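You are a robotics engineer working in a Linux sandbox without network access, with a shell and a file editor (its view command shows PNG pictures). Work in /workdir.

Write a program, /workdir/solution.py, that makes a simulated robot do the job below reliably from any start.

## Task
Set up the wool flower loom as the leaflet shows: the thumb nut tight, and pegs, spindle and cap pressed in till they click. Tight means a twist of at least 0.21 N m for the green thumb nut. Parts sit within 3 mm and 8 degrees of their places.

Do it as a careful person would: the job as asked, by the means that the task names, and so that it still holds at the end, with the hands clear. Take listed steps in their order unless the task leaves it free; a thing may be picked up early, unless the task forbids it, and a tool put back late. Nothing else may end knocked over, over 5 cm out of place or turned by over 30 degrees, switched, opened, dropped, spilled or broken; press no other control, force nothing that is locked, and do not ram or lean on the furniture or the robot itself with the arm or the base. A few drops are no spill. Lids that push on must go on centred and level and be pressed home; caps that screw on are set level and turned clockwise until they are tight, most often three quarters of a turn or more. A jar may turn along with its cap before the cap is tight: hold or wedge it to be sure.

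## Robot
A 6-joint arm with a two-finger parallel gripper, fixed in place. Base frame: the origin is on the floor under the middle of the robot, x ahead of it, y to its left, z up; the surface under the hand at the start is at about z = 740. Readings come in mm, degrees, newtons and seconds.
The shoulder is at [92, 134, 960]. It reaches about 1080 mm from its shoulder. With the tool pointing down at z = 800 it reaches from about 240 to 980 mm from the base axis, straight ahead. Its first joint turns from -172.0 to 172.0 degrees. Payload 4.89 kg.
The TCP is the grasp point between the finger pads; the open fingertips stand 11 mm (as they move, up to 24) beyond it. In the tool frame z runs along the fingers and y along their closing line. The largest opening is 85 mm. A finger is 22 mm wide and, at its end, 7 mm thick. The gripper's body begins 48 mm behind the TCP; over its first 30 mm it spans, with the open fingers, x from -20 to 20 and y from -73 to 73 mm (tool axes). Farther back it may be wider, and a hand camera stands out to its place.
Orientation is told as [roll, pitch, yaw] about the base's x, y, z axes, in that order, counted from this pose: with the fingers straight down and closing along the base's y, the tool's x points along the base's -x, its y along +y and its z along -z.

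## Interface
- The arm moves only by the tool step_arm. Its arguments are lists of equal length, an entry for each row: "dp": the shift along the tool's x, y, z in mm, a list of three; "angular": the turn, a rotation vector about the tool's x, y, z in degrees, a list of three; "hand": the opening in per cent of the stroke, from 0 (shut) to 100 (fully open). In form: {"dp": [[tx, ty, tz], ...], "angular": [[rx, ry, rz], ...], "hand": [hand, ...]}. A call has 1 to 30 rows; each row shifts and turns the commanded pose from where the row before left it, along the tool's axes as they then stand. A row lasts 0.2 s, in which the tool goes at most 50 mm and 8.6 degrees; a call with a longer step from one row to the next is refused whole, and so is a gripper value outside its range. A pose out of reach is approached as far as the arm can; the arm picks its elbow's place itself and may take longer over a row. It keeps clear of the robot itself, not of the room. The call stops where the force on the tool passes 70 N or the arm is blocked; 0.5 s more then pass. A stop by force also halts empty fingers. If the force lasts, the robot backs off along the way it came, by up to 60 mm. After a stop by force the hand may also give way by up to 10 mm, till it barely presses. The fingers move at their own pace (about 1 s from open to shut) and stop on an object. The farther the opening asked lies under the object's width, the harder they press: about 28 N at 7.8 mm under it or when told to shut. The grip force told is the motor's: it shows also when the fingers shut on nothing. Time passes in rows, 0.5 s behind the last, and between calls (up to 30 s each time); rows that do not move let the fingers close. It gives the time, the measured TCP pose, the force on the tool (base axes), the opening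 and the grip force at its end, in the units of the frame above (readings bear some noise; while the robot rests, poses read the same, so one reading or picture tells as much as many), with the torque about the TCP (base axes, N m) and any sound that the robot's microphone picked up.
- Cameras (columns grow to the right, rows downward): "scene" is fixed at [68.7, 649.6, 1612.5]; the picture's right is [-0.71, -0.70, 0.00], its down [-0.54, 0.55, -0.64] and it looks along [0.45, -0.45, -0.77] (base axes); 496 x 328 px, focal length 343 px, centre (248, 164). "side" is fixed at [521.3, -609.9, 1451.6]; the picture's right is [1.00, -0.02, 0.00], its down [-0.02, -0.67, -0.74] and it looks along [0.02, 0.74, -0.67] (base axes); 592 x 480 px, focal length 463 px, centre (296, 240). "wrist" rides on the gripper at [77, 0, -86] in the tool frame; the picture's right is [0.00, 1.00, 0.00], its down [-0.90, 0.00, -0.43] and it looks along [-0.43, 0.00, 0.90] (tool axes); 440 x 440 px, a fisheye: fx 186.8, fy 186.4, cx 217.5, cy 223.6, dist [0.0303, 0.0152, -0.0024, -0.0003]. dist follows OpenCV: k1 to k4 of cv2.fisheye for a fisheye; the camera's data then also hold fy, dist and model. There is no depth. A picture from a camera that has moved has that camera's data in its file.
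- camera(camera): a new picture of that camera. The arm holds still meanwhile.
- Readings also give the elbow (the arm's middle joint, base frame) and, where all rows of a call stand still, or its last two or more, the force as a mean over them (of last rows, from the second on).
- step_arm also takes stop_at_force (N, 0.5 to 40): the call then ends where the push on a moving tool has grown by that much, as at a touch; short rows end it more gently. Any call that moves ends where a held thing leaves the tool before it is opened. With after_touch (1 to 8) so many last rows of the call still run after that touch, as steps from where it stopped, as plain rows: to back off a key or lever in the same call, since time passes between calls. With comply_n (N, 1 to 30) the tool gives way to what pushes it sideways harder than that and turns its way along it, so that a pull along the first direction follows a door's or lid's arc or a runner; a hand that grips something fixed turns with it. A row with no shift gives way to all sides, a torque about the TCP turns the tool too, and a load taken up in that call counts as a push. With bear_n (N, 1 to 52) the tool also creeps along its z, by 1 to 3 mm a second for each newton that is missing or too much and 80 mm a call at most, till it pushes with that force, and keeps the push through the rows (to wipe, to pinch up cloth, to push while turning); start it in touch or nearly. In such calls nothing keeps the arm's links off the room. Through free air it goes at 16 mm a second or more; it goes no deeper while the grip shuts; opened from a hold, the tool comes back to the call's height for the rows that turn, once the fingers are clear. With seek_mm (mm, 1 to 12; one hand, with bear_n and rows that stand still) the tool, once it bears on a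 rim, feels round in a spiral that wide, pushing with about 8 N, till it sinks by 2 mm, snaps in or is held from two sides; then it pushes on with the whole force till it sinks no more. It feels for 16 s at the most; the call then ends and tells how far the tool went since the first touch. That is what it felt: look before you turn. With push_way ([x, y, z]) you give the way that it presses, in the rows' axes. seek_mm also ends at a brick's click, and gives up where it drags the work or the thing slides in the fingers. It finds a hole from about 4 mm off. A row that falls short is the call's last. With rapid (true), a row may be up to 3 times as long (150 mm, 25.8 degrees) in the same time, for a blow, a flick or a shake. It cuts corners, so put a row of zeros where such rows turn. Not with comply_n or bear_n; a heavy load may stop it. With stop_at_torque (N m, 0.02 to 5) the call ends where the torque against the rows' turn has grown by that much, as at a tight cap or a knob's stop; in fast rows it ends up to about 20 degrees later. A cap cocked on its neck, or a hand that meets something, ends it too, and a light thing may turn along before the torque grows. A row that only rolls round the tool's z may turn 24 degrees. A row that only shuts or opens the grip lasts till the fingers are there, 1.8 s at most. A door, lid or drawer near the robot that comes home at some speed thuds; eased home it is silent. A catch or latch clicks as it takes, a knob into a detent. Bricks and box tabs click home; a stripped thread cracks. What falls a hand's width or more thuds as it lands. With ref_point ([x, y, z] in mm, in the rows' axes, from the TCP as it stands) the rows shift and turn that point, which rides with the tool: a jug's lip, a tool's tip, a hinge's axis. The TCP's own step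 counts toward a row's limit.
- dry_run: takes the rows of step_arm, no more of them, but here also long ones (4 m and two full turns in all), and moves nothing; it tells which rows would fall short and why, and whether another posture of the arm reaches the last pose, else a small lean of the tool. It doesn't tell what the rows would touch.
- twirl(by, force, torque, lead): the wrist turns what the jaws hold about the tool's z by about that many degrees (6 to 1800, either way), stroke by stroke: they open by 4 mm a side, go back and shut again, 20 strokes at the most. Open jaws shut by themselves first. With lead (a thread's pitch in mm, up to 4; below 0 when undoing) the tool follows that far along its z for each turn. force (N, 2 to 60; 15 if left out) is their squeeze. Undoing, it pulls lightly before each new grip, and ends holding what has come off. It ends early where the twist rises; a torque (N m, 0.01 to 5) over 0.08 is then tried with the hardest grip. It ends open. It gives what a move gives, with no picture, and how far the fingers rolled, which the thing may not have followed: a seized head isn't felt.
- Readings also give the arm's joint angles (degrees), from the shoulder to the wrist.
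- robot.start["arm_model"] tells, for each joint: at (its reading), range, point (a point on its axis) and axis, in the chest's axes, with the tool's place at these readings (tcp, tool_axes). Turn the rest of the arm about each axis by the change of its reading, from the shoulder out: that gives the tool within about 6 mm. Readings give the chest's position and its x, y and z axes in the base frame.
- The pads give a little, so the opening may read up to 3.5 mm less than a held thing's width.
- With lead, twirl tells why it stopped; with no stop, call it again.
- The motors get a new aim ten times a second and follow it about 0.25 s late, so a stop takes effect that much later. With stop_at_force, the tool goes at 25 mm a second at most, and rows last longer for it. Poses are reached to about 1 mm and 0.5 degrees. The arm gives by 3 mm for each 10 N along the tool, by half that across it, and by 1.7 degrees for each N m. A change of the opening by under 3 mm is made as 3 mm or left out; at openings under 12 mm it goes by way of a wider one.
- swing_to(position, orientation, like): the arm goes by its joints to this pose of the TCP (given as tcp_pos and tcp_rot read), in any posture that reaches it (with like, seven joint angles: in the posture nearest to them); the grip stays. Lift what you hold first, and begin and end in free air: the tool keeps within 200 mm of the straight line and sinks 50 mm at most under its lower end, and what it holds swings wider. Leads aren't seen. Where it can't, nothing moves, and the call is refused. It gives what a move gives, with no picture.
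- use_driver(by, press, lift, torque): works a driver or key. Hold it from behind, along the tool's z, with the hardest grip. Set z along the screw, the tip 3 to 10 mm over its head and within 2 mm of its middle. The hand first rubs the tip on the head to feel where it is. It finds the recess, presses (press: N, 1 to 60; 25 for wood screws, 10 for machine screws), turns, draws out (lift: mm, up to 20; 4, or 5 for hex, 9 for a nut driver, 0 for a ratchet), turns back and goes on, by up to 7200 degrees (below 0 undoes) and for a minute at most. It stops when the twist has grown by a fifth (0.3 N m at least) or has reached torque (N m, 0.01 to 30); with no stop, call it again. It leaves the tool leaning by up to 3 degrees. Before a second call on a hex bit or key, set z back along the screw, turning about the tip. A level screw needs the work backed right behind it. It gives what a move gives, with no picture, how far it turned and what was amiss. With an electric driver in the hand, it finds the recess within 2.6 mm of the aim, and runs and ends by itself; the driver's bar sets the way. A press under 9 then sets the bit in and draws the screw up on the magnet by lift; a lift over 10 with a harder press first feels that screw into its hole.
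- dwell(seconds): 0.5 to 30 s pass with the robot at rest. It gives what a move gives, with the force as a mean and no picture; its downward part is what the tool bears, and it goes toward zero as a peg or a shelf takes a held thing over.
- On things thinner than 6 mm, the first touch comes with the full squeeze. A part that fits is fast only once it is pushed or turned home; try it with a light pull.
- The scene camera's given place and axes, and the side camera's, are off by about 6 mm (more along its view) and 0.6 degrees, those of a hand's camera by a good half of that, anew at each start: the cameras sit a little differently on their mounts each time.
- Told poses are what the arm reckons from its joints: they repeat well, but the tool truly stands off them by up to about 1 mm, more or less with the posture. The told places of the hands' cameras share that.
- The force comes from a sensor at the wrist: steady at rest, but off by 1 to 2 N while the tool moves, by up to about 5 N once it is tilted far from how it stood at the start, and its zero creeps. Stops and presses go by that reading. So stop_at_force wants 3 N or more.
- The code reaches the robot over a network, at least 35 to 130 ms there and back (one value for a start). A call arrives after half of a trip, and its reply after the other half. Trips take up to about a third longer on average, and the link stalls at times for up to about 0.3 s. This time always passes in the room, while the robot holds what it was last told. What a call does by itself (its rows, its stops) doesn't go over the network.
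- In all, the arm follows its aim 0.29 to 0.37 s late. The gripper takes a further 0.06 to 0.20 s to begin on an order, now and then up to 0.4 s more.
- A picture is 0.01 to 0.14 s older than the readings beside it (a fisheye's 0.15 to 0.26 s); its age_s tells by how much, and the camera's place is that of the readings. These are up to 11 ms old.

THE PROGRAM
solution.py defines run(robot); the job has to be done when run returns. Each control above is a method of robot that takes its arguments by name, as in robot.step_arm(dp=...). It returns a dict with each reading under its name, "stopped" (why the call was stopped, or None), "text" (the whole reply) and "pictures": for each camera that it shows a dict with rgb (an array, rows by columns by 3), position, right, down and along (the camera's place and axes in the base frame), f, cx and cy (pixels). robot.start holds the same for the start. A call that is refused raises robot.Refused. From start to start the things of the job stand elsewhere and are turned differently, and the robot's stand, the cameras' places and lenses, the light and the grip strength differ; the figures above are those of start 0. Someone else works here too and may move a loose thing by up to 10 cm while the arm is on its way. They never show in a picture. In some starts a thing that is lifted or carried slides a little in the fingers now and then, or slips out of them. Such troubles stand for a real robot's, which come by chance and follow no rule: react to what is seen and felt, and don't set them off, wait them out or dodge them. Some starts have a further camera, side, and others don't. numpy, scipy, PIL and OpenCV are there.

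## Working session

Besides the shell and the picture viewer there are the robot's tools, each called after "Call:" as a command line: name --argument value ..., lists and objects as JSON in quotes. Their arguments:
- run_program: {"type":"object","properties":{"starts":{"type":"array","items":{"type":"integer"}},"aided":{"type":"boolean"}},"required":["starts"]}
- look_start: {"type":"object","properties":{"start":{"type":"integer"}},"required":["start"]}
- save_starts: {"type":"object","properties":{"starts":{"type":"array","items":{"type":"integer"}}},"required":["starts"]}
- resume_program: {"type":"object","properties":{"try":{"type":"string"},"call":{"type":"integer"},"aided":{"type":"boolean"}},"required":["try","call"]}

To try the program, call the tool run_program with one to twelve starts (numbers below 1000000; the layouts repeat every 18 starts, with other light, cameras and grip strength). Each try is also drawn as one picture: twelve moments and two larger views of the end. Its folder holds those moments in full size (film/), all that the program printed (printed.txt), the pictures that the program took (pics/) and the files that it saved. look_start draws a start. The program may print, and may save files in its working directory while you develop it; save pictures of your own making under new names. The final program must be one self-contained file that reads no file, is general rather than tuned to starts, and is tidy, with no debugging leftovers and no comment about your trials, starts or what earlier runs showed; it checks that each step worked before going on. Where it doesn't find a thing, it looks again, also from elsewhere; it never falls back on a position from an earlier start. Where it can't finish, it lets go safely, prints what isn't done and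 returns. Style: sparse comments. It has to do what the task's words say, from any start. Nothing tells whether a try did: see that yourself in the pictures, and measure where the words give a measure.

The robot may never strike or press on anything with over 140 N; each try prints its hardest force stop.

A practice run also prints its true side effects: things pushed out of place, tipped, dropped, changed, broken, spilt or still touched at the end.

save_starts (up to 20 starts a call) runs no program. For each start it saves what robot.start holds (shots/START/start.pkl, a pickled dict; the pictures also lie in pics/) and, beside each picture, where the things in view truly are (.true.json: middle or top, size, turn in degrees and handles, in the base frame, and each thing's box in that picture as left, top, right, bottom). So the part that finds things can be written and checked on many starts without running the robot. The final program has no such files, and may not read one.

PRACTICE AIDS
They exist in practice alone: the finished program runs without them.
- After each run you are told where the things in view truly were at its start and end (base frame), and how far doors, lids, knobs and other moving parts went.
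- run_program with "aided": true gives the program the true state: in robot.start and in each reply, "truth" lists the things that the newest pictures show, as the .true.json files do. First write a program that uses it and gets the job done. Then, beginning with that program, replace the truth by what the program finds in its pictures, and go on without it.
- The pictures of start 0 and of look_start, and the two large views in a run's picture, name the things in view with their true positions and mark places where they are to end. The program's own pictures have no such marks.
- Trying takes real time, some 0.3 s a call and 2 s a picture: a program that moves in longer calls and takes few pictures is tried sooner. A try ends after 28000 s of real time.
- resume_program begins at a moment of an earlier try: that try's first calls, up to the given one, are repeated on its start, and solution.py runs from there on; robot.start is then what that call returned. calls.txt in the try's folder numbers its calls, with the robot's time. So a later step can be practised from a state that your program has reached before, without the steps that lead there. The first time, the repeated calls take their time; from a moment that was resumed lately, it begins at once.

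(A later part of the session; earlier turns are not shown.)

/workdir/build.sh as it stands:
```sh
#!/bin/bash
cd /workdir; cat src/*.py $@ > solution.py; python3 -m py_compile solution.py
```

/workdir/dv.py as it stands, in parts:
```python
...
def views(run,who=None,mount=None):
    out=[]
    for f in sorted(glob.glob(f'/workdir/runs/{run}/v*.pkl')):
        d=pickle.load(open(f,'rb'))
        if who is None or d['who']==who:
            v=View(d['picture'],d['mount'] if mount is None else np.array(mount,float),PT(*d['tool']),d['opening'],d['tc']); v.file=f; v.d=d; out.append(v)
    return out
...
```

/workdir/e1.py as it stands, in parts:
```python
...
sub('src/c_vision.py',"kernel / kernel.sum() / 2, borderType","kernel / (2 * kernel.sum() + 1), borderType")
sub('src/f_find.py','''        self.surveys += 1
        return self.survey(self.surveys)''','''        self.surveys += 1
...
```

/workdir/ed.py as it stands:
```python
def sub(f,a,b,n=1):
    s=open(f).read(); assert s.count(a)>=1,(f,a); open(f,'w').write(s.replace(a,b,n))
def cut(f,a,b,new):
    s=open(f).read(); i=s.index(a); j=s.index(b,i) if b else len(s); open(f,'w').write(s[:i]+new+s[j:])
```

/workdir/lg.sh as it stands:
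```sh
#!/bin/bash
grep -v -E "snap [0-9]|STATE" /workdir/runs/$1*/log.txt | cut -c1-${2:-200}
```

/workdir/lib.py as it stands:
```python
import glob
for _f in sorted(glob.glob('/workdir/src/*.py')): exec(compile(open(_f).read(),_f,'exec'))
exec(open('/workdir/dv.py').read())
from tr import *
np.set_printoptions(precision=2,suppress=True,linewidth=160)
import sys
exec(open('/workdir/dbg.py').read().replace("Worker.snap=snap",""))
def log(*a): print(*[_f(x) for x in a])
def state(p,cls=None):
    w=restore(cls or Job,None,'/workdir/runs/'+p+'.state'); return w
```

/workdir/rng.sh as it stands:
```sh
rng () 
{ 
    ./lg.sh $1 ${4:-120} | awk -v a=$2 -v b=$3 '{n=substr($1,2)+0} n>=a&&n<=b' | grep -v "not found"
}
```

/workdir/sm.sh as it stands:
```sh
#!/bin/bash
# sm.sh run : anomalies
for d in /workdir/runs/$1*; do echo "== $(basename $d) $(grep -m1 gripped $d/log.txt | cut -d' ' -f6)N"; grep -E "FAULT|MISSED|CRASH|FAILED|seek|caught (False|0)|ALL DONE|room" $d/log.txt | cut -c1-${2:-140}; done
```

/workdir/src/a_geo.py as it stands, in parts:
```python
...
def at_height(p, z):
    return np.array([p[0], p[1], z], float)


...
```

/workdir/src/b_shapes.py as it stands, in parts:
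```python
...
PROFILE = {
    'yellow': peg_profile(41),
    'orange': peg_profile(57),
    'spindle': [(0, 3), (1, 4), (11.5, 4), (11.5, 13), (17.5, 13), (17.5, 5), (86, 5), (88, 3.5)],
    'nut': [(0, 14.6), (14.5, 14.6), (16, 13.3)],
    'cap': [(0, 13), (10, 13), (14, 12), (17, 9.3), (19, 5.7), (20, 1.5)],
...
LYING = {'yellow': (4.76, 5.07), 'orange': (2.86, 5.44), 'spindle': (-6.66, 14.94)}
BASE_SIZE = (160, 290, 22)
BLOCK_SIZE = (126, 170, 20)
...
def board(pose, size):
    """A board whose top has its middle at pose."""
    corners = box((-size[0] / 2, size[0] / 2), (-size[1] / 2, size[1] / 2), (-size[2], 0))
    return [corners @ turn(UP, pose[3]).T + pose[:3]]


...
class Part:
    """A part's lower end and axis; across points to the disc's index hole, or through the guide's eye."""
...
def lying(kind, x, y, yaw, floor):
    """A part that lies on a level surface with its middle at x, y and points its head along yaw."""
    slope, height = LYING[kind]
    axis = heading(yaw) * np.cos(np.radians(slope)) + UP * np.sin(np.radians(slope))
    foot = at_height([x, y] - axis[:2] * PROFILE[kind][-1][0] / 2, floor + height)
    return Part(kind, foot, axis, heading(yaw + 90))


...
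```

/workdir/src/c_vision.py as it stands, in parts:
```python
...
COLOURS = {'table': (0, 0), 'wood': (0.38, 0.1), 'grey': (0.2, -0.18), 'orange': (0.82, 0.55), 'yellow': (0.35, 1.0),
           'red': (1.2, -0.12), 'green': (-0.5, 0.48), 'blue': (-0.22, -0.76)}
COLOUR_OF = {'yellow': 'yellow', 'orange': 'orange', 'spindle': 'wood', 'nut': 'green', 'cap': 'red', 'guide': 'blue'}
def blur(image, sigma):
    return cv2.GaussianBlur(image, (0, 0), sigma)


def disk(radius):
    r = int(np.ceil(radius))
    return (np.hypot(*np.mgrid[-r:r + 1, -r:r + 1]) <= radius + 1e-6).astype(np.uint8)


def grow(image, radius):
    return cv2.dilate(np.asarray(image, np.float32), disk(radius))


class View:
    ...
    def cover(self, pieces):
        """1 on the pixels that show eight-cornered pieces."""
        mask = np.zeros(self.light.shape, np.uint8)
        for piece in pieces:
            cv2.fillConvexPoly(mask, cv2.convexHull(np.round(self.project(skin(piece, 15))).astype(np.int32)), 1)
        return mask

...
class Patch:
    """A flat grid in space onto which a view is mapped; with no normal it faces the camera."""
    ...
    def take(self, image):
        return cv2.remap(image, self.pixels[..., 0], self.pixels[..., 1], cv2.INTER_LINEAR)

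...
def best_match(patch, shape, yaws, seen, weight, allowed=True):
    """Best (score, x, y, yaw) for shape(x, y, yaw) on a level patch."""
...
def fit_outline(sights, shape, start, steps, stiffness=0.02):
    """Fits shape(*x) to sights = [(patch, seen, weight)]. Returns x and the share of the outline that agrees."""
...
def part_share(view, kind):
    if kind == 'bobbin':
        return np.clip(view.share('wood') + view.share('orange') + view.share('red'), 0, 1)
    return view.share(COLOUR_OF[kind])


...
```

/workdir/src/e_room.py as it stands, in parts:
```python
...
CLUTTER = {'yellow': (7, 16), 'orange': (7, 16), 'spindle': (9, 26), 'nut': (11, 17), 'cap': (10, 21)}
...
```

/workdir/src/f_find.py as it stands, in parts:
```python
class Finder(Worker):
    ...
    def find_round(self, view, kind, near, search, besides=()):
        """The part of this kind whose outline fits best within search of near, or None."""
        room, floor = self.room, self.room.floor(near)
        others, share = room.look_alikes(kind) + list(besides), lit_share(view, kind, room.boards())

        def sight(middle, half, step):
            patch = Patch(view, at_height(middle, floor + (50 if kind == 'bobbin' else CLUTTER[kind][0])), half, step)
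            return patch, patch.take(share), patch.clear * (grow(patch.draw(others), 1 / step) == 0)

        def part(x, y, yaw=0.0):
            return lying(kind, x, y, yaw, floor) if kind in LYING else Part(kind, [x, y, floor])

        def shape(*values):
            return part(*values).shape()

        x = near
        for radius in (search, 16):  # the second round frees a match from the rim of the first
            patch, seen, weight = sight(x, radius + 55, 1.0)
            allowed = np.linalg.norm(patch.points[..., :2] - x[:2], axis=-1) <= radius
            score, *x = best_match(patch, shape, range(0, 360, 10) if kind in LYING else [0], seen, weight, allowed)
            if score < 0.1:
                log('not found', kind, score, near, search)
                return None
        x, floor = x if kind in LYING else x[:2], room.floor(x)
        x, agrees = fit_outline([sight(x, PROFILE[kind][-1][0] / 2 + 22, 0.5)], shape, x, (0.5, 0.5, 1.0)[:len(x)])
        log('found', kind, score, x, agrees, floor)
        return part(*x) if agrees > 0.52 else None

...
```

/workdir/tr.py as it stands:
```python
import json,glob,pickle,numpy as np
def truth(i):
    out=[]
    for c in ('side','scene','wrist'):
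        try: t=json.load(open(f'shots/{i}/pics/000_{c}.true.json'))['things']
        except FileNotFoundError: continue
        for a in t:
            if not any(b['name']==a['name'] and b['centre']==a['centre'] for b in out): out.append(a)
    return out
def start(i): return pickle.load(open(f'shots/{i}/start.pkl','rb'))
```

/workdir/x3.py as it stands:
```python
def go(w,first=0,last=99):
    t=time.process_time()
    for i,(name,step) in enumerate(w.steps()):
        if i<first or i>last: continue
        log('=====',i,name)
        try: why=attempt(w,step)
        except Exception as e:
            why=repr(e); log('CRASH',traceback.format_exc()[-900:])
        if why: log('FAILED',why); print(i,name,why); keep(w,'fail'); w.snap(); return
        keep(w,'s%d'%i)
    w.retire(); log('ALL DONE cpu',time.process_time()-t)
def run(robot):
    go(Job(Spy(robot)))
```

View /workdir/v/a.png

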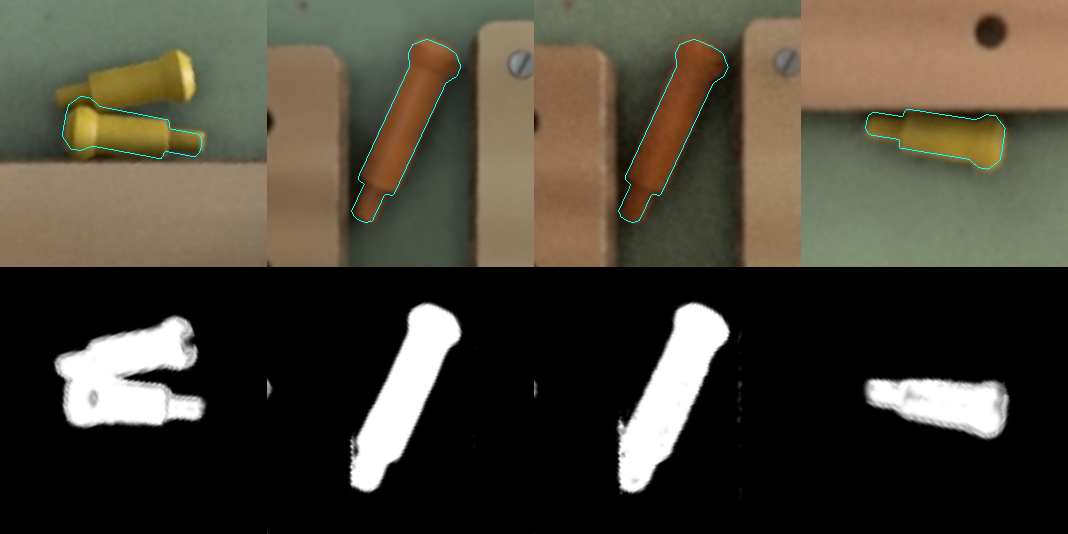

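```bash
cd /workdir; python3 - <<'E'
from ed import *
sub('src/f_find.py',"for radius in (search, 16):  # the second round frees a match from the rim of the first","for radius in (search, 20, 20):  # the later rounds free a match from the rim of the first")
E
cat > t9.py <<'E'
from lib import *
import re
from multiprocessing import Pool
def lit2(view,kind,boards,mode):
    share=part_share(view,kind)
    own=np.array(COLOURS[COLOUR_OF[kind]])
    tinge=(view.chroma-view.table_colour)@own/(own@own)
    others=sum(view.share(colour) for colour in {'yellow','orange'}-{kind})+grow(view.cover(boards),1)
    pale=np.clip(4*tinge-1,0,1)*grow(share>0.5,4)
    if mode==1: pale=pale*(view.light>blur(view.light,6))
    if mode==2: pale=cv2.erode(pale.astype(np.float32),disk(1))
    return np.maximum(share,pale-others).astype(np.float32)
def one(run):
    out=[]
    vs={v.d['call']:v for v in views(run,'look')}
    for l in open(f'runs/{run}/log.txt'):
        m=re.match(r'\[(\d+)\] found (yellow|orange|nut|cap) (\S+) \[(.*)\] (\S+) (\S+)',l)
        if not m or int(m[1]) not in vs: continue
        v=vs[int(m[1])]; kind=m[2]; x0=np.array(eval(m[4])); floor=float(m[6])
        if run=='040_start121' and m[1]=='282': x0=np.array([482.7,-35,188])
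        boards=[board(p,s)[0] for p,s in ((v.d['base'],BASE_SIZE),(v.d['block'],BLOCK_SIZE)) if p is not None]
        shape=lambda x,y,a=0: (lying(kind,x,y,a,floor) if kind in LYING else Part(kind,[x,y,floor])).shape()
        r=[]
        for mode in range(3):
            sh=lit2(v,kind,boards,mode)
            p=Patch(v,at_height(x0,floor+CLUTTER[kind][0]),70,1.0); seen=p.take(sh)
            al=np.linalg.norm(p.points[...,:2]-x0[:2],axis=-1)<=12
            a0=round(x0[2]/10)*10 if kind in LYING else 0
            s,*x=best_match(p,shape,[a0-10,a0,a0+10],seen,p.clear,al)
            f=best_match(p,shape,[a0+170,a0+180,a0+190],seen,p.clear,al)[0]
            p=Patch(v,at_height(x0,floor+CLUTTER[kind][0]),PROFILE[kind][-1][0]/2+22,.5)
            x=x[:len(x0)]
            x,ag=fit_outline([(p,p.take(sh),p.clear)],shape,x,(.5,.5,1)[:len(x)])
            r+=[s,s-f,ag]
        out.append((run,int(m[1]),kind,*r))
    return out
if __name__=='__main__':
    runs=[f.split('/')[-1] for f in sorted(glob.glob('runs/040*')+glob.glob('runs/038*'))]
    with Pool(2) as p: r=sum(p.map(one,runs),[])
    for k in ('yellow','orange','nut','cap'):
        a=np.array([x[3:] for x in r if x[2]==k]); print(k,len(a)); print(' min',a.min(0),'\n p3 ',np.percentile(a,3,0),'\n med',np.median(a,0))
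E
OMP_NUM_THREADS=1 timeout 570 python3 t9.py
```

```text
yellow 178
 min [0.6  0.05 0.92 0.54 0.04 0.86 0.47 0.02 0.81] 
 p3  [0.68 0.22 0.94 0.6  0.22 0.87 0.55 0.2  0.83] 
 med [0.77 0.28 0.97 0.7  0.27 0.92 0.66 0.25 0.88]
orange 169
 min [0.73 0.07 0.95 0.58 0.1  0.84 0.62 0.08 0.86] 
 p3  [0.76 0.13 0.98 0.62 0.12 0.86 0.64 0.12 0.87] 
 med [0.87 0.2  0.99 0.73 0.18 0.92 0.75 0.18 0.93]
nut 29
 min [0.58 0.   0.81 0.44 0.   0.74 0.43 0.   0.72] 
 p3  [0.59 0.   0.81 0.49 0.   0.78 0.49 0.   0.76] 
 med [0.62 0.   0.82 0.6  0.   0.82 0.58 0.   0.81]
cap 25
 min [0.91 0.   0.99 0.74 0.   0.89 0.77 0.   0.9 ] 
 p3  [0.94 0.   0.99 0.79 0.   0.91 0.81 0.   0.92] 
 med [0.96 0.   0.99 0.85 0.   0.95 0.87 0.   0.96]
```

```bash
cd /workdir; ./build.sh dbg.py x3.py; grep -l -i crack runs/0[34]*/replies.txt | head
```

```text
(no output)
```

Call:
run_program --starts '[123,124,125,126,127,128,129,130,131,132,133,134]'

```text
start 123: the program ran to its end; ended at 1440 s after 574 calls; force stops 0; side effects: none; picture: runs/041_start123/film.png
truly, at the start (base frame, mm): white petal disc middle [665.0, 481.0, 755.0], turned 38.0 degrees; orange wool bobbin middle [563.0, 721.0, 770.0], turned 127.0 degrees; blue yarn guide middle [637.0, -60.0, 782.0], turned -90.0 degrees; green thumb nut middle [451.0, 299.0, 748.0], turned -102.0 degrees; orange loom peg middle [668.0, -5.0, 747.0], turned -96.0 degrees; orange loom peg middle [670.0, -150.0, 747.0], turned 54.0 degrees; orange loom peg middle [702.0, -48.0, 747.0], turned -52.0 degrees; orange loom peg middle [707.0, -90.0, 747.0], turned -2.0 degrees; yellow loom peg middle [477.0, -111.0, 747.0], turned -46.0 degrees; yellow loom peg middle [631.0, -118.0, 747.0], turned 42.0 degrees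; yellow loom peg middle [731.0, 91.0, 747.0], turned 46.0 degrees; yellow loom peg middle [559.0, 87.0, 747.0], turned -93.0 degrees; wooden spindle middle [718.0, 32.0, 750.0], turned -144.0 degrees; red spindle cap middle [611.0, -179.0, 750.0], turned 177.0 degrees; peg block middle [595.0, -18.0, 750.0], turned -90.0 degrees
truly, at the end (base frame, mm): white petal disc middle [605.0, 305.0, 777.0], turned -90.0 degrees; orange wool bobbin middle [630.0, 145.0, 797.0], turned 88.0 degrees; blue yarn guide middle [560.0, 195.0, 782.0], turned -90.0 degrees; green thumb nut middle [605.0, 305.0, 800.0], turned -127.0 degrees; orange loom peg middle [605.0, 247.0, 793.0], turned -81.0 degrees; orange loom peg middle [663.0, 306.0, 793.0], turned -66.0 degrees; orange loom peg middle [604.0, 363.0, 793.0], turned 59.0 degrees; orange loom peg middle [547.0, 305.0, 793.0], turned 144.0 degrees; yellow loom peg middle [572.0, 272.0, 785.0], turned -96.0 degrees; yellow loom peg middle [638.0, 272.0, 785.0], turned -58.0 degrees; yellow loom peg middle [638.0, 339.0, 785.0], turned 23.0 degrees; yellow loom peg middle [571.0, 338.0, 785.0], turned 135.0 degrees; wooden spindle middle [630.0, 145.0, 794.0], turned 93.0 degrees; red spindle cap middle [630.0, 145.0, 839.0], turned -154.0 degrees; peg block middle [595.0, -18.0, 750.0], turned -90.0 degrees; leaflet middle [887.0, 224.0, 873.0], turned -89.0 degrees

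start 124: the program ran to its end; ended at 1212 s after 456 calls; force stops 0; side effects: none; picture: runs/041_start124/film.png
truly, at the start (base frame, mm): white petal disc middle [701.0, 616.0, 755.0], turned 164.0 degrees; orange wool bobbin middle [558.0, 626.0, 770.0], turned -159.0 degrees; blue yarn guide middle [682.0, 31.0, 782.0], turned -82.0 degrees; green thumb nut middle [552.0, 479.0, 748.0], turned -131.0 degrees; orange loom peg middle [558.0, -32.0, 747.0], turned 139.0 degrees; orange loom peg middle [539.0, 223.0, 747.0], turned 33.0 degrees; orange loom peg middle [673.0, -48.0, 747.0], turned -148.0 degrees; orange loom peg middle [556.0, 41.0, 747.0], turned -174.0 degrees; yellow loom peg middle [763.0, 436.0, 747.0], turned 152.0 degrees; yellow loom peg middle [564.0, 198.0, 747.0], turned -151.0 degrees; yellow loom peg middle [677.0, -104.0, 747.0], turned 61.0 degrees; yellow loom peg middle [785.0, 258.0, 747.0], turned 86.0 degrees; wooden spindle middle [765.0, 379.0, 750.0], turned -165.0 degrees; red spindle cap middle [742.0, 120.0, 750.0], turned 158.0 degrees
truly, at the end (base frame, mm): white petal disc middle [655.0, 405.0, 777.0], turned -90.0 degrees; orange wool bobbin middle [680.0, 245.0, 797.0], turned 173.0 degrees; blue yarn guide middle [610.0, 295.0, 782.0], turned -90.0 degrees; green thumb nut middle [655.0, 405.0, 800.0], turned -140.0 degrees; orange loom peg middle [713.0, 405.0, 793.0], turned -15.0 degrees; orange loom peg middle [597.0, 406.0, 793.0], turned 160.0 degrees; orange loom peg middle [655.0, 347.0, 793.0], turned -127.0 degrees; orange loom peg middle [655.0, 463.0, 793.0], turned 94.0 degrees; yellow loom peg middle [688.0, 372.0, 785.0], turned -8.0 degrees; yellow loom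 peg middle [622.0, 372.0, 785.0], turned -99.0 degrees; yellow loom peg middle [688.0, 439.0, 785.0], turned 88.0 degrees; yellow loom peg middle [622.0, 439.0, 785.0], turned 107.0 degrees; wooden spindle middle [680.0, 245.0, 794.0], turned 39.0 degrees; red spindle cap middle [680.0, 245.0, 839.0], turned 149.0 degrees; peg block middle [635.0, 67.0, 750.0], turned -82.0 degrees; leaflet middle [949.0, 286.0, 873.0], turned -94.0 degrees

start 125: the program ran to its end; ended at 1145 s after 453 calls; force stops 0; side effects: none; picture: runs/041_start125/film.png
truly, at the start (base frame, mm): white petal disc middle [540.0, 477.0, 755.0], turned -145.0 degrees; orange wool bobbin middle [716.0, 742.0, 770.0], turned 11.0 degrees; blue yarn guide middle [737.0, -10.0, 782.0], turned -90.0 degrees; green thumb nut middle [691.0, 490.0, 748.0], turned 170.0 degrees; orange loom peg middle [739.0, 133.0, 747.0], turned 10.0 degrees; orange loom peg middle [708.0, -188.0, 747.0], turned 89.0 degrees; orange loom peg middle [601.0, 232.0, 747.0], turned 178.0 degrees; orange loom peg middle [575.0, -32.0, 747.0], turned -121.0 degrees; yellow loom peg middle [811.0, 23.0, 747.0], turned -88.0 degrees; yellow loom peg middle [771.0, -35.0, 747.0], turned 37.0 degrees; yellow loom peg middle [579.0, 149.0, 747.0], turned -87.0 degrees; yellow loom peg middle [804.0, 131.0, 747.0], turned -97.0 degrees; wooden spindle middle [601.0, -109.0, 750.0], turned 88.0 degrees; red spindle cap middle [827.0, -167.0, 750.0], turned -95.0 degrees; peg block middle [695.0, 32.0, 750.0], turned -90.0 degrees
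truly, at the end (base frame, mm): white petal disc middle [705.0, 355.0, 777.0], turned -91.0 degrees; orange wool bobbin middle [730.0, 194.0, 797.0], turned -20.0 degrees; blue yarn guide middle [660.0, 245.0, 782.0], turned -90.0 degrees; green thumb nut middle [705.0, 355.0, 800.0], turned 142.0 degrees; orange loom peg middle [705.0, 297.0, 793.0], turned -78.0 degrees; orange loom peg middle [706.0, 413.0, 793.0], turned 93.0 degrees; orange loom peg middle [763.0, 355.0, 793.0], turned -77.0 degrees; orange loom peg middle [647.0, 356.0, 793.0], turned -171.0 degrees; yellow loom peg middle [739.0, 388.0, 785.0], turned 108.0 degrees; yellow loom peg middle [672.0, 389.0, 785.0], turned 77.0 degrees; yellow loom peg middle [672.0, 322.0, 785.0], turned -105.0 degrees; yellow loom peg middle [738.0, 322.0, 785.0], turned -67.0 degrees; wooden spindle middle [730.0, 195.0, 794.0], turned 77.0 degrees; red spindle cap middle [730.0, 195.0, 839.0], turned -66.0 degrees; peg block middle [695.0, 32.0, 750.0], turned -90.0 degrees; leaflet middle [959.0, 258.0, 873.0], turned -92.0 degrees

start 126: the program ran to its end; ended at 2032 s after 220 calls; force stops 0; side effects: none; picture: runs/041_start126/film.png
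truly, at the start (base frame, mm): white petal disc middle [456.0, 354.0, 755.0], turned 20.0 degrees; orange wool bobbin middle [471.0, 615.0, 770.0], turned 29.0 degrees; blue yarn guide middle [637.0, -110.0, 782.0], turned -90.0 degrees; green thumb nut middle [655.0, 496.0, 748.0], turned -70.0 degrees; orange loom peg middle [465.0, 19.0, 747.0], turned 75.0 degrees; orange loom peg middle [506.0, 92.0, 747.0], turned -101.0 degrees; orange loom peg middle [637.0, -232.0, 747.0], turned -141.0 degrees; orange loom peg middle [524.0, 38.0, 747.0], turned -132.0 degrees; yellow loom peg middle [712.0, 110.0, 747.0], turned 47.0 degrees; yellow loom peg middle [558.0, 38.0, 747.0], turned -130.0 degrees; yellow loom peg middle [688.0, -160.0, 747.0], turned -36.0 degrees; yellow loom peg middle [560.0, -265.0, 747.0], turned -167.0 degrees; wooden spindle middle [524.0, -204.0, 750.0], turned -121.0 degrees; red spindle cap middle [715.0, 4.0, 750.0], turned -5.0 degrees; peg block middle [595.0, -68.0, 750.0], turned -90.0 degrees
truly, at the end (base frame, mm): white petal disc middle [605.0, 255.0, 777.0], turned -90.0 degrees; orange wool bobbin middle [471.0, 615.0, 770.0], turned 29.0 degrees; blue yarn guide middle [637.0, -110.0, 782.0], turned -90.0 degrees; green thumb nut middle [605.0, 255.0, 800.0], turned -66.0 degrees; orange loom peg middle [465.0, 19.0, 747.0], turned 75.0 degrees; orange loom peg middle [506.0, 92.0, 747.0], turned -101.0 degrees; orange loom peg middle [637.0, -232.0, 747.0], turned -141.0 degrees; orange loom peg middle [524.0, 38.0, 747.0], turned -132.0 degrees; yellow loom peg middle [712.0, 110.0, 747.0], turned 47.0 degrees; yellow loom peg middle [558.0, 38.0, 747.0], turned -130.0 degrees; yellow loom peg middle [688.0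, -160.0, 747.0], turned -36.0 degrees; yellow loom peg middle [560.0, -265.0, 747.0], turned -167.0 degrees; wooden spindle middle [524.0, -204.0, 750.0], turned -121.0 degrees; red spindle cap middle [715.0, 4.0, 750.0], turned -5.0 degrees; leaflet middle [915.0, 312.0, 873.0], turned -78.0 degrees; peg block middle [595.0, -68.0, 750.0], turned -90.0 degrees
2 the nut the nut does not get tight

start 127: the program ran to its end; ended at 1220 s after 514 calls; force stops 0; side effects: none; picture: runs/041_start127/film.png
truly, at the start (base frame, mm): white petal disc middle [423.0, 600.0, 755.0], turned -15.0 degrees; orange wool bobbin middle [620.0, 825.0, 770.0], turned -70.0 degrees; blue yarn guide middle [622.0, 25.0, 782.0], turned -93.0 degrees; green thumb nut middle [801.0, 700.0, 748.0], turned -24.0 degrees; orange loom peg middle [600.0, -69.0, 747.0], turned 128.0 degrees; orange loom peg middle [747.0, 159.0, 747.0], turned 161.0 degrees; orange loom peg middle [752.0, 369.0, 747.0], turned 171.0 degrees; orange loom peg middle [745.0, 204.0, 747.0], turned -29.0 degrees; yellow loom peg middle [497.0, -17.0, 747.0], turned -53.0 degrees; yellow loom peg middle [530.0, 170.0, 747.0], turned 70.0 degrees; yellow loom peg middle [550.0, 315.0, 747.0], turned -130.0 degrees; yellow loom peg middle [535.0, 207.0, 747.0], turned -61.0 degrees; wooden spindle middle [589.0, -169.0, 750.0], turned -98.0 degrees; red spindle cap middle [775.0, 37.0, 750.0], turned -3.0 degrees; peg block middle [582.0, 69.0, 750.0], turned -93.0 degrees
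truly, at the end (base frame, mm): white petal disc middle [655.0, 405.0, 777.0], turned -90.0 degrees; orange wool bobbin middle [679.0, 245.0, 797.0], turned -102.0 degrees; blue yarn guide middle [610.0, 295.0, 782.0], turned -90.0 degrees; green thumb nut middle [655.0, 405.0, 800.0], turned -55.0 degrees; orange loom peg middle [655.0, 347.0, 793.0], turned -63.0 degrees; orange loom peg middle [655.0, 463.0, 793.0], turned 95.0 degrees; orange loom peg middle [713.0, 405.0, 793.0], turned 16.0 degrees; orange loom peg middle [597.0, 405.0, 793.0], turned 176.0 degrees; yellow loom peg middle [621.0, 372.0, 785.0], turned -91.0 degrees; yellow loom peg middle [621.0, 439.0, 785.0], turned 107.0 degrees; yellow loom peg middle [688.0, 372.0, 785.0], turned -55.0 degrees; yellow loom peg middle [688.0, 438.0, 785.0], turned 136.0 degrees; wooden spindle middle [680.0, 245.0, 794.0], turned 60.0 degrees; red spindle cap middle [680.0, 245.0, 839.0], turned -7.0 degrees; peg block middle [582.0, 69.0, 750.0], turned -93.0 degrees; leaflet middle [960.0, 394.0, 873.0], turned -93.0 degrees

start 128: the program ran to its end; ended at 1200 s after 470 calls; force stops 0; side effects: none; picture: runs/041_start128/film.png
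truly, at the start (base frame, mm): white petal disc middle [641.0, 531.0, 755.0], turned -150.0 degrees; orange wool bobbin middle [821.0, 504.0, 770.0], turned -94.0 degrees; blue yarn guide middle [737.0, -10.0, 782.0], turned -90.0 degrees; green thumb nut middle [528.0, 399.0, 748.0], turned 163.0 degrees; orange loom peg middle [879.0, -22.0, 747.0], turned -47.0 degrees; orange loom peg middle [575.0, 270.0, 747.0], turned -153.0 degrees; orange loom peg middle [624.0, 134.0, 747.0], turned -125.0 degrees; orange loom peg middle [581.0, -98.0, 747.0], turned -127.0 degrees; yellow loom peg middle [774.0, 30.0, 747.0], turned -17.0 degrees; yellow loom peg middle [581.0, 181.0, 747.0], turned -152.0 degrees; yellow loom peg middle [559.0, 121.0, 747.0], turned -151.0 degrees; yellow loom peg middle [783.0, 69.0, 747.0], turned 99.0 degrees; wooden spindle middle [845.0, -56.0, 750.0], turned -45.0 degrees; red spindle cap middle [809.0, -135.0, 750.0], turned 42.0 degrees; peg block middle [695.0, 32.0, 750.0], turned -90.0 degrees
truly, at the end (base frame, mm): white petal disc middle [705.0, 355.0, 777.0], turned -90.0 degrees; orange wool bobbin middle [730.0, 195.0, 797.0], turned -111.0 degrees; blue yarn guide middle [660.0, 245.0, 782.0], turned -90.0 degrees; green thumb nut middle [705.0, 355.0, 800.0], turned 129.0 degrees; orange loom peg middle [763.0, 356.0, 793.0], turned -66.0 degrees; orange loom peg middle [705.0, 414.0, 793.0], turned 90.0 degrees; orange loom peg middle [705.0, 297.0, 793.0], turned -54.0 degrees; orange loom peg middle [647.0, 355.0, 793.0], turned 148.0 degrees; yellow loom peg middle [738.0, 322.0, 785.0], turned -35.0 degrees; yellow loom peg middle [672.0, 389.0, 785.0], turned 117.0 degrees; yellow loom peg middle [672.0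, 322.0, 785.0], turned -62.0 degrees; yellow loom peg middle [738.0, 389.0, 785.0], turned 88.0 degrees; wooden spindle middle [730.0, 195.0, 794.0], turned 77.0 degrees; red spindle cap middle [730.0, 195.0, 839.0], turned 66.0 degrees; peg block middle [695.0, 32.0, 750.0], turned -90.0 degrees; leaflet middle [1026.0, 269.0, 873.0], turned -107.0 degrees

start 129: the program ran to its end; ended at 1229 s after 483 calls; force stops 0; side effects: none; picture: runs/041_start129/film.png
truly, at the start (base frame, mm): white petal disc middle [680.0, 561.0, 755.0], turned -173.0 degrees; orange wool bobbin middle [655.0, 738.0, 770.0], turned -140.0 degrees; blue yarn guide middle [637.0, -10.0, 782.0], turned -90.0 degrees; green thumb nut middle [456.0, 657.0, 748.0], turned -123.0 degrees; orange loom peg middle [621.0, -178.0, 747.0], turned 122.0 degrees; orange loom peg middle [465.0, 358.0, 747.0], turned -147.0 degrees; orange loom peg middle [662.0, -60.0, 747.0], turned -54.0 degrees; orange loom peg middle [714.0, -2.0, 747.0], turned 40.0 degrees; yellow loom peg middle [460.0, 154.0, 747.0], turned 105.0 degrees; yellow loom peg middle [482.0, 8.0, 747.0], turned 43.0 degrees; yellow loom peg middle [698.0, 294.0, 747.0], turned -17.0 degrees; yellow loom peg middle [700.0, -81.0, 747.0], turned 57.0 degrees; wooden spindle middle [469.0, 272.0, 750.0], turned 89.0 degrees; red spindle cap middle [418.0, -65.0, 750.0], turned 95.0 degrees; peg block middle [595.0, 32.0, 750.0], turned -90.0 degrees
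truly, at the end (base frame, mm): white petal disc middle [605.0, 355.0, 777.0], turned -90.0 degrees; orange wool bobbin middle [630.0, 195.0, 797.0], turned -170.0 degrees; blue yarn guide middle [560.0, 245.0, 782.0], turned -90.0 degrees; green thumb nut middle [605.0, 355.0, 800.0], turned -167.0 degrees; orange loom peg middle [605.0, 413.0, 793.0], turned 66.0 degrees; orange loom peg middle [547.0, 355.0, 793.0], turned 160.0 degrees; orange loom peg middle [663.0, 355.0, 793.0], turned -44.0 degrees; orange loom peg middle [605.0, 297.0, 793.0], turned -31.0 degrees; yellow loom peg middle [572.0, 388.0, 785.0], turned 105.0 degrees; yellow loom peg middle [572.0, 322.0, 785.0], turned -79.0 degrees; yellow loom peg middle [639.0, 322.0, 785.0], turned 11.0 degrees; yellow loom peg middle [638.0, 388.0, 785.0], turned 65.0 degrees; wooden spindle middle [630.0, 195.0, 794.0], turned 119.0 degrees; red spindle cap middle [630.0, 195.0, 839.0], turned -103.0 degrees; peg block middle [595.0, 32.0, 750.0], turned -90.0 degrees; leaflet middle [925.0, 287.0, 873.0], turned -82.0 degrees

start 130: the program ran to its end; ended at 1137 s after 455 calls; force stops 0; side effects: none; picture: runs/041_start130/film.png
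truly, at the start (base frame, mm): white petal disc middle [614.0, 579.0, 755.0], turned 3.0 degrees; orange wool bobbin middle [840.0, 542.0, 770.0], turned -59.0 degrees; blue yarn guide middle [737.0, -10.0, 782.0], turned -90.0 degrees; green thumb nut middle [845.0, 459.0, 748.0], turned -49.0 degrees; orange loom peg middle [641.0, 143.0, 747.0], turned 180.0 degrees; orange loom peg middle [580.0, 132.0, 747.0], turned -148.0 degrees; orange loom peg middle [620.0, -111.0, 747.0], turned 139.0 degrees; orange loom peg middle [801.0, 223.0, 747.0], turned 9.0 degrees; yellow loom peg middle [784.0, -97.0, 747.0], turned 140.0 degrees; yellow loom peg middle [585.0, 46.0, 747.0], turned 179.0 degrees; yellow loom peg middle [581.0, 327.0, 747.0], turned 69.0 degrees; yellow loom peg middle [810.0, 57.0, 747.0], turned -103.0 degrees; wooden spindle middle [557.0, 222.0, 750.0], turned -101.0 degrees; red spindle cap middle [701.0, -226.0, 750.0], turned -38.0 degrees; peg block middle [695.0, 32.0, 750.0], turned -90.0 degrees
truly, at the end (base frame, mm): white petal disc middle [705.0, 355.0, 777.0], turned -90.0 degrees; orange wool bobbin middle [731.0, 195.0, 797.0], turned -77.0 degrees; blue yarn guide middle [660.0, 245.0, 782.0], turned -90.0 degrees; green thumb nut middle [705.0, 355.0, 800.0], turned -6.0 degrees; orange loom peg middle [705.0, 297.0, 793.0], turned -32.0 degrees; orange loom peg middle [763.0, 355.0, 793.0], turned -43.0 degrees; orange loom peg middle [647.0, 355.0, 793.0], turned 148.0 degrees; orange loom peg middle [705.0, 413.0, 793.0], turned 89.0 degrees; yellow loom peg middle [738.0, 388.0, 785.0], turned 110.0 degrees; yellow loom peg middle [671.0, 322.0, 785.0], turned -104.0 degrees; yellow loom peg middle [738.0,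 322.0, 785.0], turned -57.0 degrees; yellow loom peg middle [672.0, 389.0, 785.0], turned 102.0 degrees; wooden spindle middle [730.0, 195.0, 794.0], turned -66.0 degrees; red spindle cap middle [730.0, 195.0, 839.0], turned -5.0 degrees; peg block middle [695.0, 32.0, 750.0], turned -90.0 degrees; leaflet middle [1019.0, 229.0, 873.0], turned -78.0 degrees

start 131: the program ran to its end; ended at 1208 s after 489 calls; force stops 0; side effects: none; picture: runs/041_start131/film.png
truly, at the start (base frame, mm): white petal disc middle [802.0, 575.0, 755.0], turned 59.0 degrees; orange wool bobbin middle [506.0, 691.0, 770.0], turned 73.0 degrees; blue yarn guide middle [687.0, -60.0, 782.0], turned -90.0 degrees; green thumb nut middle [489.0, 415.0, 748.0], turned 140.0 degrees; orange loom peg middle [749.0, 276.0, 747.0], turned 92.0 degrees; orange loom peg middle [567.0, -114.0, 747.0], turned -16.0 degrees; orange loom peg middle [773.0, 138.0, 747.0], turned 112.0 degrees; orange loom peg middle [697.0, -117.0, 747.0], turned -72.0 degrees; yellow loom peg middle [716.0, 9.0, 747.0], turned -167.0 degrees; yellow loom peg middle [558.0, -71.0, 747.0], turned 153.0 degrees; yellow loom peg middle [582.0, -238.0, 747.0], turned 172.0 degrees; yellow loom peg middle [770.0, 15.0, 747.0], turned -51.0 degrees; wooden spindle middle [538.0, 134.0, 750.0], turned 118.0 degrees; red spindle cap middle [684.0, -166.0, 750.0], turned -167.0 degrees
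truly, at the end (base frame, mm): white petal disc middle [655.0, 305.0, 777.0], turned -90.0 degrees; orange wool bobbin middle [680.0, 145.0, 797.0], turned 31.0 degrees; blue yarn guide middle [610.0, 195.0, 782.0], turned -90.0 degrees; green thumb nut middle [655.0, 305.0, 800.0], turned 106.0 degrees; orange loom peg middle [713.0, 306.0, 793.0], turned -15.0 degrees; orange loom peg middle [655.0, 247.0, 793.0], turned -108.0 degrees; orange loom peg middle [597.0, 305.0, 793.0], turned 168.0 degrees; orange loom peg middle [655.0, 363.0, 793.0], turned 71.0 degrees; yellow loom peg middle [622.0, 272.0, 785.0], turned -107.0 degrees; yellow loom peg middle [688.0, 339.0, 785.0], turned 89.0 degrees; yellow loom peg middle [688.0, 272.0, 785.0], turned -49.0 degrees; yellow loom peg middle [621.0, 338.0, 785.0], turned 55.0 degrees; wooden spindle middle [680.0, 145.0, 794.0], turned 21.0 degrees; red spindle cap middle [680.0, 145.0, 839.0], turned -61.0 degrees; peg block middle [645.0, -18.0, 750.0], turned -90.0 degrees; leaflet middle [951.0, 243.0, 873.0], turned -91.0 degrees

start 132: the program ran to its end; ended at 1239 s after 509 calls; force stops 0; side effects: none; picture: runs/041_start132/film.png
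truly, at the start (base frame, mm): white petal disc middle [578.0, 511.0, 755.0], turned 147.0 degrees; orange wool bobbin middle [841.0, 582.0, 770.0], turned -45.0 degrees; blue yarn guide middle [687.0, -60.0, 782.0], turned -90.0 degrees; green thumb nut middle [866.0, 653.0, 748.0], turned 150.0 degrees; orange loom peg middle [780.0, 279.0, 747.0], turned -130.0 degrees; orange loom peg middle [719.0, -26.0, 747.0], turned -102.0 degrees; orange loom peg middle [633.0, -223.0, 747.0], turned -135.0 degrees; orange loom peg middle [647.0, -124.0, 747.0], turned 55.0 degrees; yellow loom peg middle [567.0, 188.0, 747.0], turned 14.0 degrees; yellow loom peg middle [558.0, 135.0, 747.0], turned -137.0 degrees; yellow loom peg middle [742.0, -136.0, 747.0], turned -33.0 degrees; yellow loom peg middle [543.0, -11.0, 747.0], turned -98.0 degrees; wooden spindle middle [801.0, 111.0, 750.0], turned -96.0 degrees; red spindle cap middle [770.0, -62.0, 750.0], turned -72.0 degrees; peg block middle [645.0, -18.0, 750.0], turned -90.0 degrees
truly, at the end (base frame, mm): white petal disc middle [655.0, 305.0, 777.0], turned -90.0 degrees; orange wool bobbin middle [679.0, 145.0, 797.0], turned -67.0 degrees; blue yarn guide middle [610.0, 195.0, 782.0], turned -90.0 degrees; green thumb nut middle [655.0, 305.0, 800.0], turned 125.0 degrees; orange loom peg middle [597.0, 306.0, 793.0], turned 169.0 degrees; orange loom peg middle [655.0, 247.0, 793.0], turned -56.0 degrees; orange loom peg middle [713.0, 305.0, 793.0], turned -38.0 degrees; orange loom peg middle [655.0, 363.0, 793.0], turned 90.0 degrees; yellow loom peg middle [622.0, 339.0, 785.0], turned 87.0 degrees; yellow loom peg middle [688.0, 338.0, 785.0], turned 43.0 degrees; yellow loom peg middle [688.0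, 272.0, 785.0], turned 17.0 degrees; yellow loom peg middle [621.0, 272.0, 785.0], turned -107.0 degrees; wooden spindle middle [680.0, 145.0, 794.0], turned 0.0 degrees; red spindle cap middle [680.0, 145.0, 839.0], turned 24.0 degrees; peg block middle [645.0, -18.0, 750.0], turned -90.0 degrees; leaflet middle [980.0, 269.0, 873.0], turned -86.0 degrees

start 133: the program ran to its end; ended at 1107 s after 428 calls; force stops 0; side effects: none; picture: runs/041_start133/film.png
truly, at the start (base frame, mm): white petal disc middle [705.0, 631.0, 755.0], turned 157.0 degrees; orange wool bobbin middle [465.0, 809.0, 770.0], turned 31.0 degrees; blue yarn guide middle [586.0, 1.0, 782.0], turned -121.0 degrees; green thumb nut middle [397.0, 614.0, 748.0], turned -165.0 degrees; orange loom peg middle [544.0, 291.0, 747.0], turned 85.0 degrees; orange loom peg middle [533.0, 378.0, 747.0], turned 89.0 degrees; orange loom peg middle [798.0, 123.0, 747.0], turned 122.0 degrees; orange loom peg middle [788.0, 16.0, 747.0], turned -84.0 degrees; yellow loom peg middle [759.0, -9.0, 747.0], turned 57.0 degrees; yellow loom peg middle [698.0, 193.0, 747.0], turned 61.0 degrees; yellow loom peg middle [546.0, 352.0, 747.0], turned 168.0 degrees; yellow loom peg middle [558.0, -118.0, 747.0], turned -116.0 degrees; wooden spindle middle [774.0, 427.0, 750.0], turned -108.0 degrees; red spindle cap middle [825.0, -122.0, 750.0], turned 120.0 degrees; peg block middle [571.0, 59.0, 750.0], turned -121.0 degrees
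truly, at the end (base frame, mm): white petal disc middle [655.0, 405.0, 777.0], turned -90.0 degrees; orange wool bobbin middle [680.0, 244.0, 797.0], turned -10.0 degrees; blue yarn guide middle [610.0, 295.0, 782.0], turned -90.0 degrees; green thumb nut middle [655.0, 405.0, 800.0], turned 152.0 degrees; orange loom peg middle [655.0, 347.0, 793.0], turned -79.0 degrees; orange loom peg middle [713.0, 405.0, 793.0], turned -29.0 degrees; orange loom peg middle [655.0, 463.0, 793.0], turned 117.0 degrees; orange loom peg middle [597.0, 406.0, 793.0], turned 142.0 degrees; yellow loom peg middle [622.0, 439.0, 785.0], turned 84.0 degrees; yellow loom peg middle [688.0, 372.0, 785.0], turned -19.0 degrees; yellow loom peg middle [689.0, 439.0, 785.0], turned -19.0 degrees; yellow loom peg middle [622.0, 372.0, 785.0], turned -99.0 degrees; wooden spindle middle [680.0, 245.0, 794.0], turned 0.0 degrees; red spindle cap middle [680.0, 245.0, 839.0], turned 128.0 degrees; peg block middle [571.0, 59.0, 750.0], turned -121.0 degrees; leaflet middle [965.0, 393.0, 873.0], turned -83.0 degrees

start 134: the program ran to its end; ended at 1373 s after 555 calls; force stops 0; side effects: none; picture: runs/041_start134/film.png
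truly, at the start (base frame, mm): white petal disc middle [470.0, 353.0, 755.0], turned 64.0 degrees; orange wool bobbin middle [654.0, 373.0, 770.0], turned 58.0 degrees; blue yarn guide middle [712.0, -131.0, 782.0], turned -86.0 degrees; green thumb nut middle [739.0, 435.0, 748.0], turned 142.0 degrees; orange loom peg middle [785.0, -98.0, 747.0], turned -14.0 degrees; orange loom peg middle [540.0, -33.0, 747.0], turned -42.0 degrees; orange loom peg middle [536.0, -241.0, 747.0], turned 139.0 degrees; orange loom peg middle [756.0, 153.0, 747.0], turned 153.0 degrees; yellow loom peg middle [582.0, -226.0, 747.0], turned -67.0 degrees; yellow loom peg middle [525.0, -140.0, 747.0], turned -54.0 degrees; yellow loom peg middle [533.0, 167.0, 747.0], turned -168.0 degrees; yellow loom peg middle [805.0, -29.0, 747.0], turned -1.0 degrees; wooden spindle middle [784.0, 67.0, 750.0], turned -87.0 degrees; red spindle cap middle [672.0, -330.0, 750.0], turned -105.0 degrees
truly, at the end (base frame, mm): white petal disc middle [655.0, 255.0, 777.0], turned -90.0 degrees; orange wool bobbin middle [681.0, 95.0, 797.0], turned 21.0 degrees; blue yarn guide middle [610.0, 145.0, 782.0], turned -90.0 degrees; green thumb nut middle [655.0, 255.0, 800.0], turned 89.0 degrees; orange loom peg middle [597.0, 255.0, 793.0], turned 136.0 degrees; orange loom peg middle [655.0, 313.0, 793.0], turned 169.0 degrees; orange loom peg middle [713.0, 255.0, 793.0], turned -57.0 degrees; orange loom peg middle [655.0, 197.0, 793.0], turned -97.0 degrees; yellow loom peg middle [622.0, 288.0, 785.0], turned -168.0 degrees; yellow loom peg middle [622.0, 222.0, 785.0], turned -100.0 degrees; yellow loom peg middle [688.0, 222.0, 785.0], turned -28.0 degrees; yellow loom peg middle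 [688.0, 289.0, 785.0], turned 74.0 degrees; wooden spindle middle [680.0, 95.0, 794.0], turned 38.0 degrees; red spindle cap middle [680.0, 95.0, 839.0], turned -71.0 degrees; peg block middle [667.0, -93.0, 750.0], turned -86.0 degrees; leaflet middle [968.0, 228.0, 873.0], turned -97.0 degrees
```

```bash
cd /workdir; ./sm.sh 041 110 | grep -v -E "sweep room|swept room|neighbour room" | uniq -c -f1 | cut -c6-; . ./rng.sh; rng 041_start126 48 110 150; grep twirl runs/041_start126/replies.txt | head -8 | cut -c1-420
```

```text
 1 == 041_start123 27.9N
 1 [487] seek [2.63, -2.59, 7.1] [-2.9, 2.6, -6.7]  
 1 [494] FAULT the guide has not stayed in its place 
 1 [564] seek [-1.7, -4.84, 14.3] [1.4, 4.4, -14.1] stopped in row 3: it sank and bears agai 
 1 [574] ALL DONE cpu 79.82
 1 == 041_start124 42.2N
 1 [143] seek [0.61, -4.24, 5.7] [0.6, 5.2, -7.3] stopped in row 3: it sank and bears agai 
 1 [456] ALL DONE cpu 33.61
 1 == 041_start125 32.7N
 1 [453] ALL DONE cpu 33.51
 1 == 041_start126 34.5N
 1 [60] FAULT the arm was stopped on its way: stopped in row 4: the held thing left the tool; the commanded pose 
 1 [104] FAULT the arm was stopped on its way: stopped in row 10: the held thing left the tool; the commanded pos
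 6 [142] FAULT the nut does not get tight 
 1 [219] FAILED the nut does not get tight
 1 == 041_start127 22.2N
 1 [514] ALL DONE cpu 37.24
 1 == 041_start128 31.1N
 1 [470] ALL DONE cpu 36.34
 1 == 041_start129 44.4N
 1 [483] ALL DONE cpu 35.59
 1 == 041_start130 43.7N
 1 [455] ALL DONE cpu 35.45
 1 == 041_start131 21.9N
 1 [56] MISSED the nut has been moved
 1 [489] ALL DONE cpu 37.7
 1 == 041_start132 27.3N
 1 [36] MISSED the disc has been moved
 1 [509] ALL DONE cpu 42.59
 1 == 041_start133 29.9N
 1 [428] ALL DONE cpu 32.17
 1 == 041_start134 20.5N
 1 [64] FAULT the arm was stopped on its way: stopped in row 10: the held thing left the tool; the commanded pose
 1 [181] FAULT the arm was stopped on its way: stopped in row 4: the held thing left the tool; the commanded pose
 1 [203] FAULT the arm was stopped on its way: stopped in row 15: the held thing left the tool; the commanded pos
 1 [555] ALL DONE cpu 50.66
[51] disc ('disc', [605.4, 255.03, 762.01], [-0.001, -0.001, 1.0], -67.3)
[51] ===== 2 the nut
[53] found nut 0.63 [655.51, 496.17] 0.83 740.4
[53] fetch ('nut', [655.51, 496.17, 740.4], [0.0, 0.0, 1.0], 0.0) True None (37.12, 0.0, 46, 30)
[55] still nut [0.0, 0.0] 0.51
[58] gripped nut 30 30.4 35.2 [0.19, 0.13, 0.44]
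[60] FAULT the arm was stopped on its way: stopped in row 4: the held thing left the tool; the commanded pose is now the measured one 
[71] poses [(0.876, [0.1, -0.99, -0.1]), (0.856, [-0.09, 0.98, 0.16]), (0.877, [0.11, -0.99, -0.1]), (0.842, [-0.06, 0.98, 0.19]), (0.86, [-0.12, 0.98
[71] inspected ('nut', [656.26, 490.91, 756.27], [0.108, -0.99, -0.096], -178.7) 0.88 [657.24, 482.45, 754.4]
[71] fetch ('nut', [657.99, 475.07, 754.93], [-0.108, 0.99, 0.096], -178.7) False -59.48 (-180.0, 25.0, 42, 30)
[74] still nut [-0.5, 0.0] 0.64
[78] touch [-0.39, 0.29, -1.51]
[81] gripped nut 30 30.4 34.9 [-0.29, 0.19, 0.69]
[96] poses [(0.804, [0.11, -0.1, 0.99]), (0.795, [-0.11, 0.09, -0.99]), (0.793, [0.0, 0.12, -0.99]), (0.795, [-0.07, 0.1, -0.99]), (0.804, [0.12, -0.0
[96] inspected ('nut', [658.79, 501.33, 740.89], [0.119, -0.087, 0.989], -76.1) 0.8 [659.99, 500.23, 744.4]
[96] fetch ('nut', [659.74, 500.63, 740.4], [0.0, 0.0, 1.0], -76.1) True None (37.19, 0.0, 46, 30)
[98] still nut [0.0, 0.0] 0.55
[102] gripped nut 30 30.4 35.0 [0.26, 0.17, 0.14]
[104] FAULT the arm was stopped on its way: stopped in row 10: the held thing left the tool; the commanded pose is now the measured one 
[133] twirl {'by': 720, 'force': 15, 'torque': 0.3, 'lead': 1.25} 0 0 | time_s: 338.5 | tcp_pos: [605.8, 255.1, 820.0] | tcp_rot: [-0.4, -0.1, 12.3] | wrist_force: [-0.1, 0.9, 0.2] | mean force: [-0.02, 0.72, 0.12] | wrist_torque: [-0.14, -0.03, 0.02] | opening: 45.2 | finger_force: 0.1 | joint angles: [12.4, 28.7, 0.0, 105.1, 133.9, 90.4, 0.1] | elbow: [258.0, 51.0, 1333.0] | chest position: [-0.0, -0.1, 960.0] | ch
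[135] twirl {'by': 720, 'force': 15, 'torque': 0.3, 'lead': 1.25} 0 0 | time_s: 395.1 | tcp_pos: [605.9, 255.0, 820.4] | tcp_rot: [0.5, 0.2, 12.3] | wrist_force: [-0.1, -0.3, -0.3] | mean force: [-0.24, 0.02, -0.22] | wrist_torque: [0.03, -0.01, 0.01] | opening: 45.2 | finger_force: 0.0 | joint angles: [12.0, 28.7, 0.0, 105.0, 133.4, 89.5, -0.3] | elbow: [258.1, 49.1, 1333.0] | chest position: [-0.0, -0.1, 960.0] | c
[137] twirl {'by': 720, 'force': 15, 'torque': 0.3, 'lead': 1.25} 0 0 | time_s: 451.0 | tcp_pos: [605.6, 254.4, 820.0] | tcp_rot: [0.8, 0.3, 12.4] | wrist_force: [0.1, 0.4, -0.1] | mean force: [0.21, 0.36, -0.08] | wrist_torque: [-0.07, 0.02, 0.01] | opening: 45.2 | finger_force: 0.1 | joint angles: [11.8, 28.6, 0.0, 105.0, 133.4, 89.2, -0.6] | elbow: [258.1, 48.2, 1333.1] | chest position: [-0.0, -0.1, 960.0] | ches
[139] twirl {'by': 720, 'force': 15, 'torque': 0.3, 'lead': 1.25} 0 0 | time_s: 508.1 | tcp_pos: [605.1, 254.5, 819.9] | tcp_rot: [0.3, -0.4, 11.8] | wrist_force: [0.5, 0.8, -0.1] | mean force: [0.49, 0.8, -0.13] | wrist_torque: [-0.12, 0.06, 0.03] | opening: 45.2 | finger_force: 0.0 | joint angles: [12.0, 28.4, 0.0, 105.6, 134.4, 89.7, 0.2] | elbow: [257.2, 48.9, 1333.8] | chest position: [-0.0, -0.1, 960.0] | chest
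[142] twirl {'by': 720, 'force': 15, 'torque': 0.3, 'lead': 1.25} 0 0 | time_s: 565.5 | tcp_pos: [604.5, 254.4, 820.2] | tcp_rot: [0.4, -0.2, 11.9] | wrist_force: [0.3, 0.6, -0.3] | mean force: [0.32, 0.72, -0.33] | wrist_torque: [-0.09, 0.04, 0.01] | opening: 45.2 | finger_force: 0.0 | joint angles: [12.0, 28.4, 0.0, 105.5, 134.1, 89.6, 0.1] | elbow: [257.1, 49.1, 1333.9] | chest position: [-0.0, -0.1, 960.0] | ches
[147] twirl {'by': 720, 'force': 15, 'torque': 0.3, 'lead': 1.25} 0 0 | time_s: 628.0 | tcp_pos: [605.0, 254.8, 819.9] | tcp_rot: [-0.5, -0.6, 12.7] | wrist_force: [0.9, 0.6, -0.1] | mean force: [1.03, 0.69, -0.13] | wrist_torque: [-0.12, 0.13, 0.01] | opening: 45.2 | finger_force: 0.0 | joint angles: [12.4, 28.5, 0.0, 105.6, 134.7, 90.5, -0.3] | elbow: [257.0, 50.0, 1333.1] | chest position: [-0.0, -0.1, 960.0] | ch
[150] twirl {'by': 720, 'force': 15, 'torque': 0.3, 'lead': 1.25} 0 0 | time_s: 686.4 | tcp_pos: [606.2, 254.3, 820.7] | tcp_rot: [-0.1, 0.2, 12.5] | wrist_force: [0.3, 1.1, -0.3] | mean force: [0.21, 0.83, -0.27] | wrist_torque: [-0.17, 0.03, 0.03] | opening: 45.2 | finger_force: 0.0 | joint angles: [12.2, 28.7, 0.0, 104.8, 133.2, 90.1, -0.3] | elbow: [258.1, 50.2, 1333.0] | chest position: [-0.0, -0.1, 960.0] | che
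[153] twirl {'by': 720, 'force': 15, 'torque': 0.3, 'lead': 1.25} 0 0 | time_s: 745.0 | tcp_pos: [606.3, 254.4, 820.8] | tcp_rot: [-0.7, 0.6, 12.2] | wrist_force: [0.1, 0.9, -0.4] | mean force: [-0.09, 0.67, -0.15] | wrist_torque: [-0.15, 0.0, 0.02] | opening: 45.2 | finger_force: 0.1 | joint angles: [12.4, 28.9, 0.0, 104.3, 132.6, 90.7, 0.2] | elbow: [259.0, 51.0, 1332.0] | chest position: [-0.0, -0.1, 960.0] | ches
```

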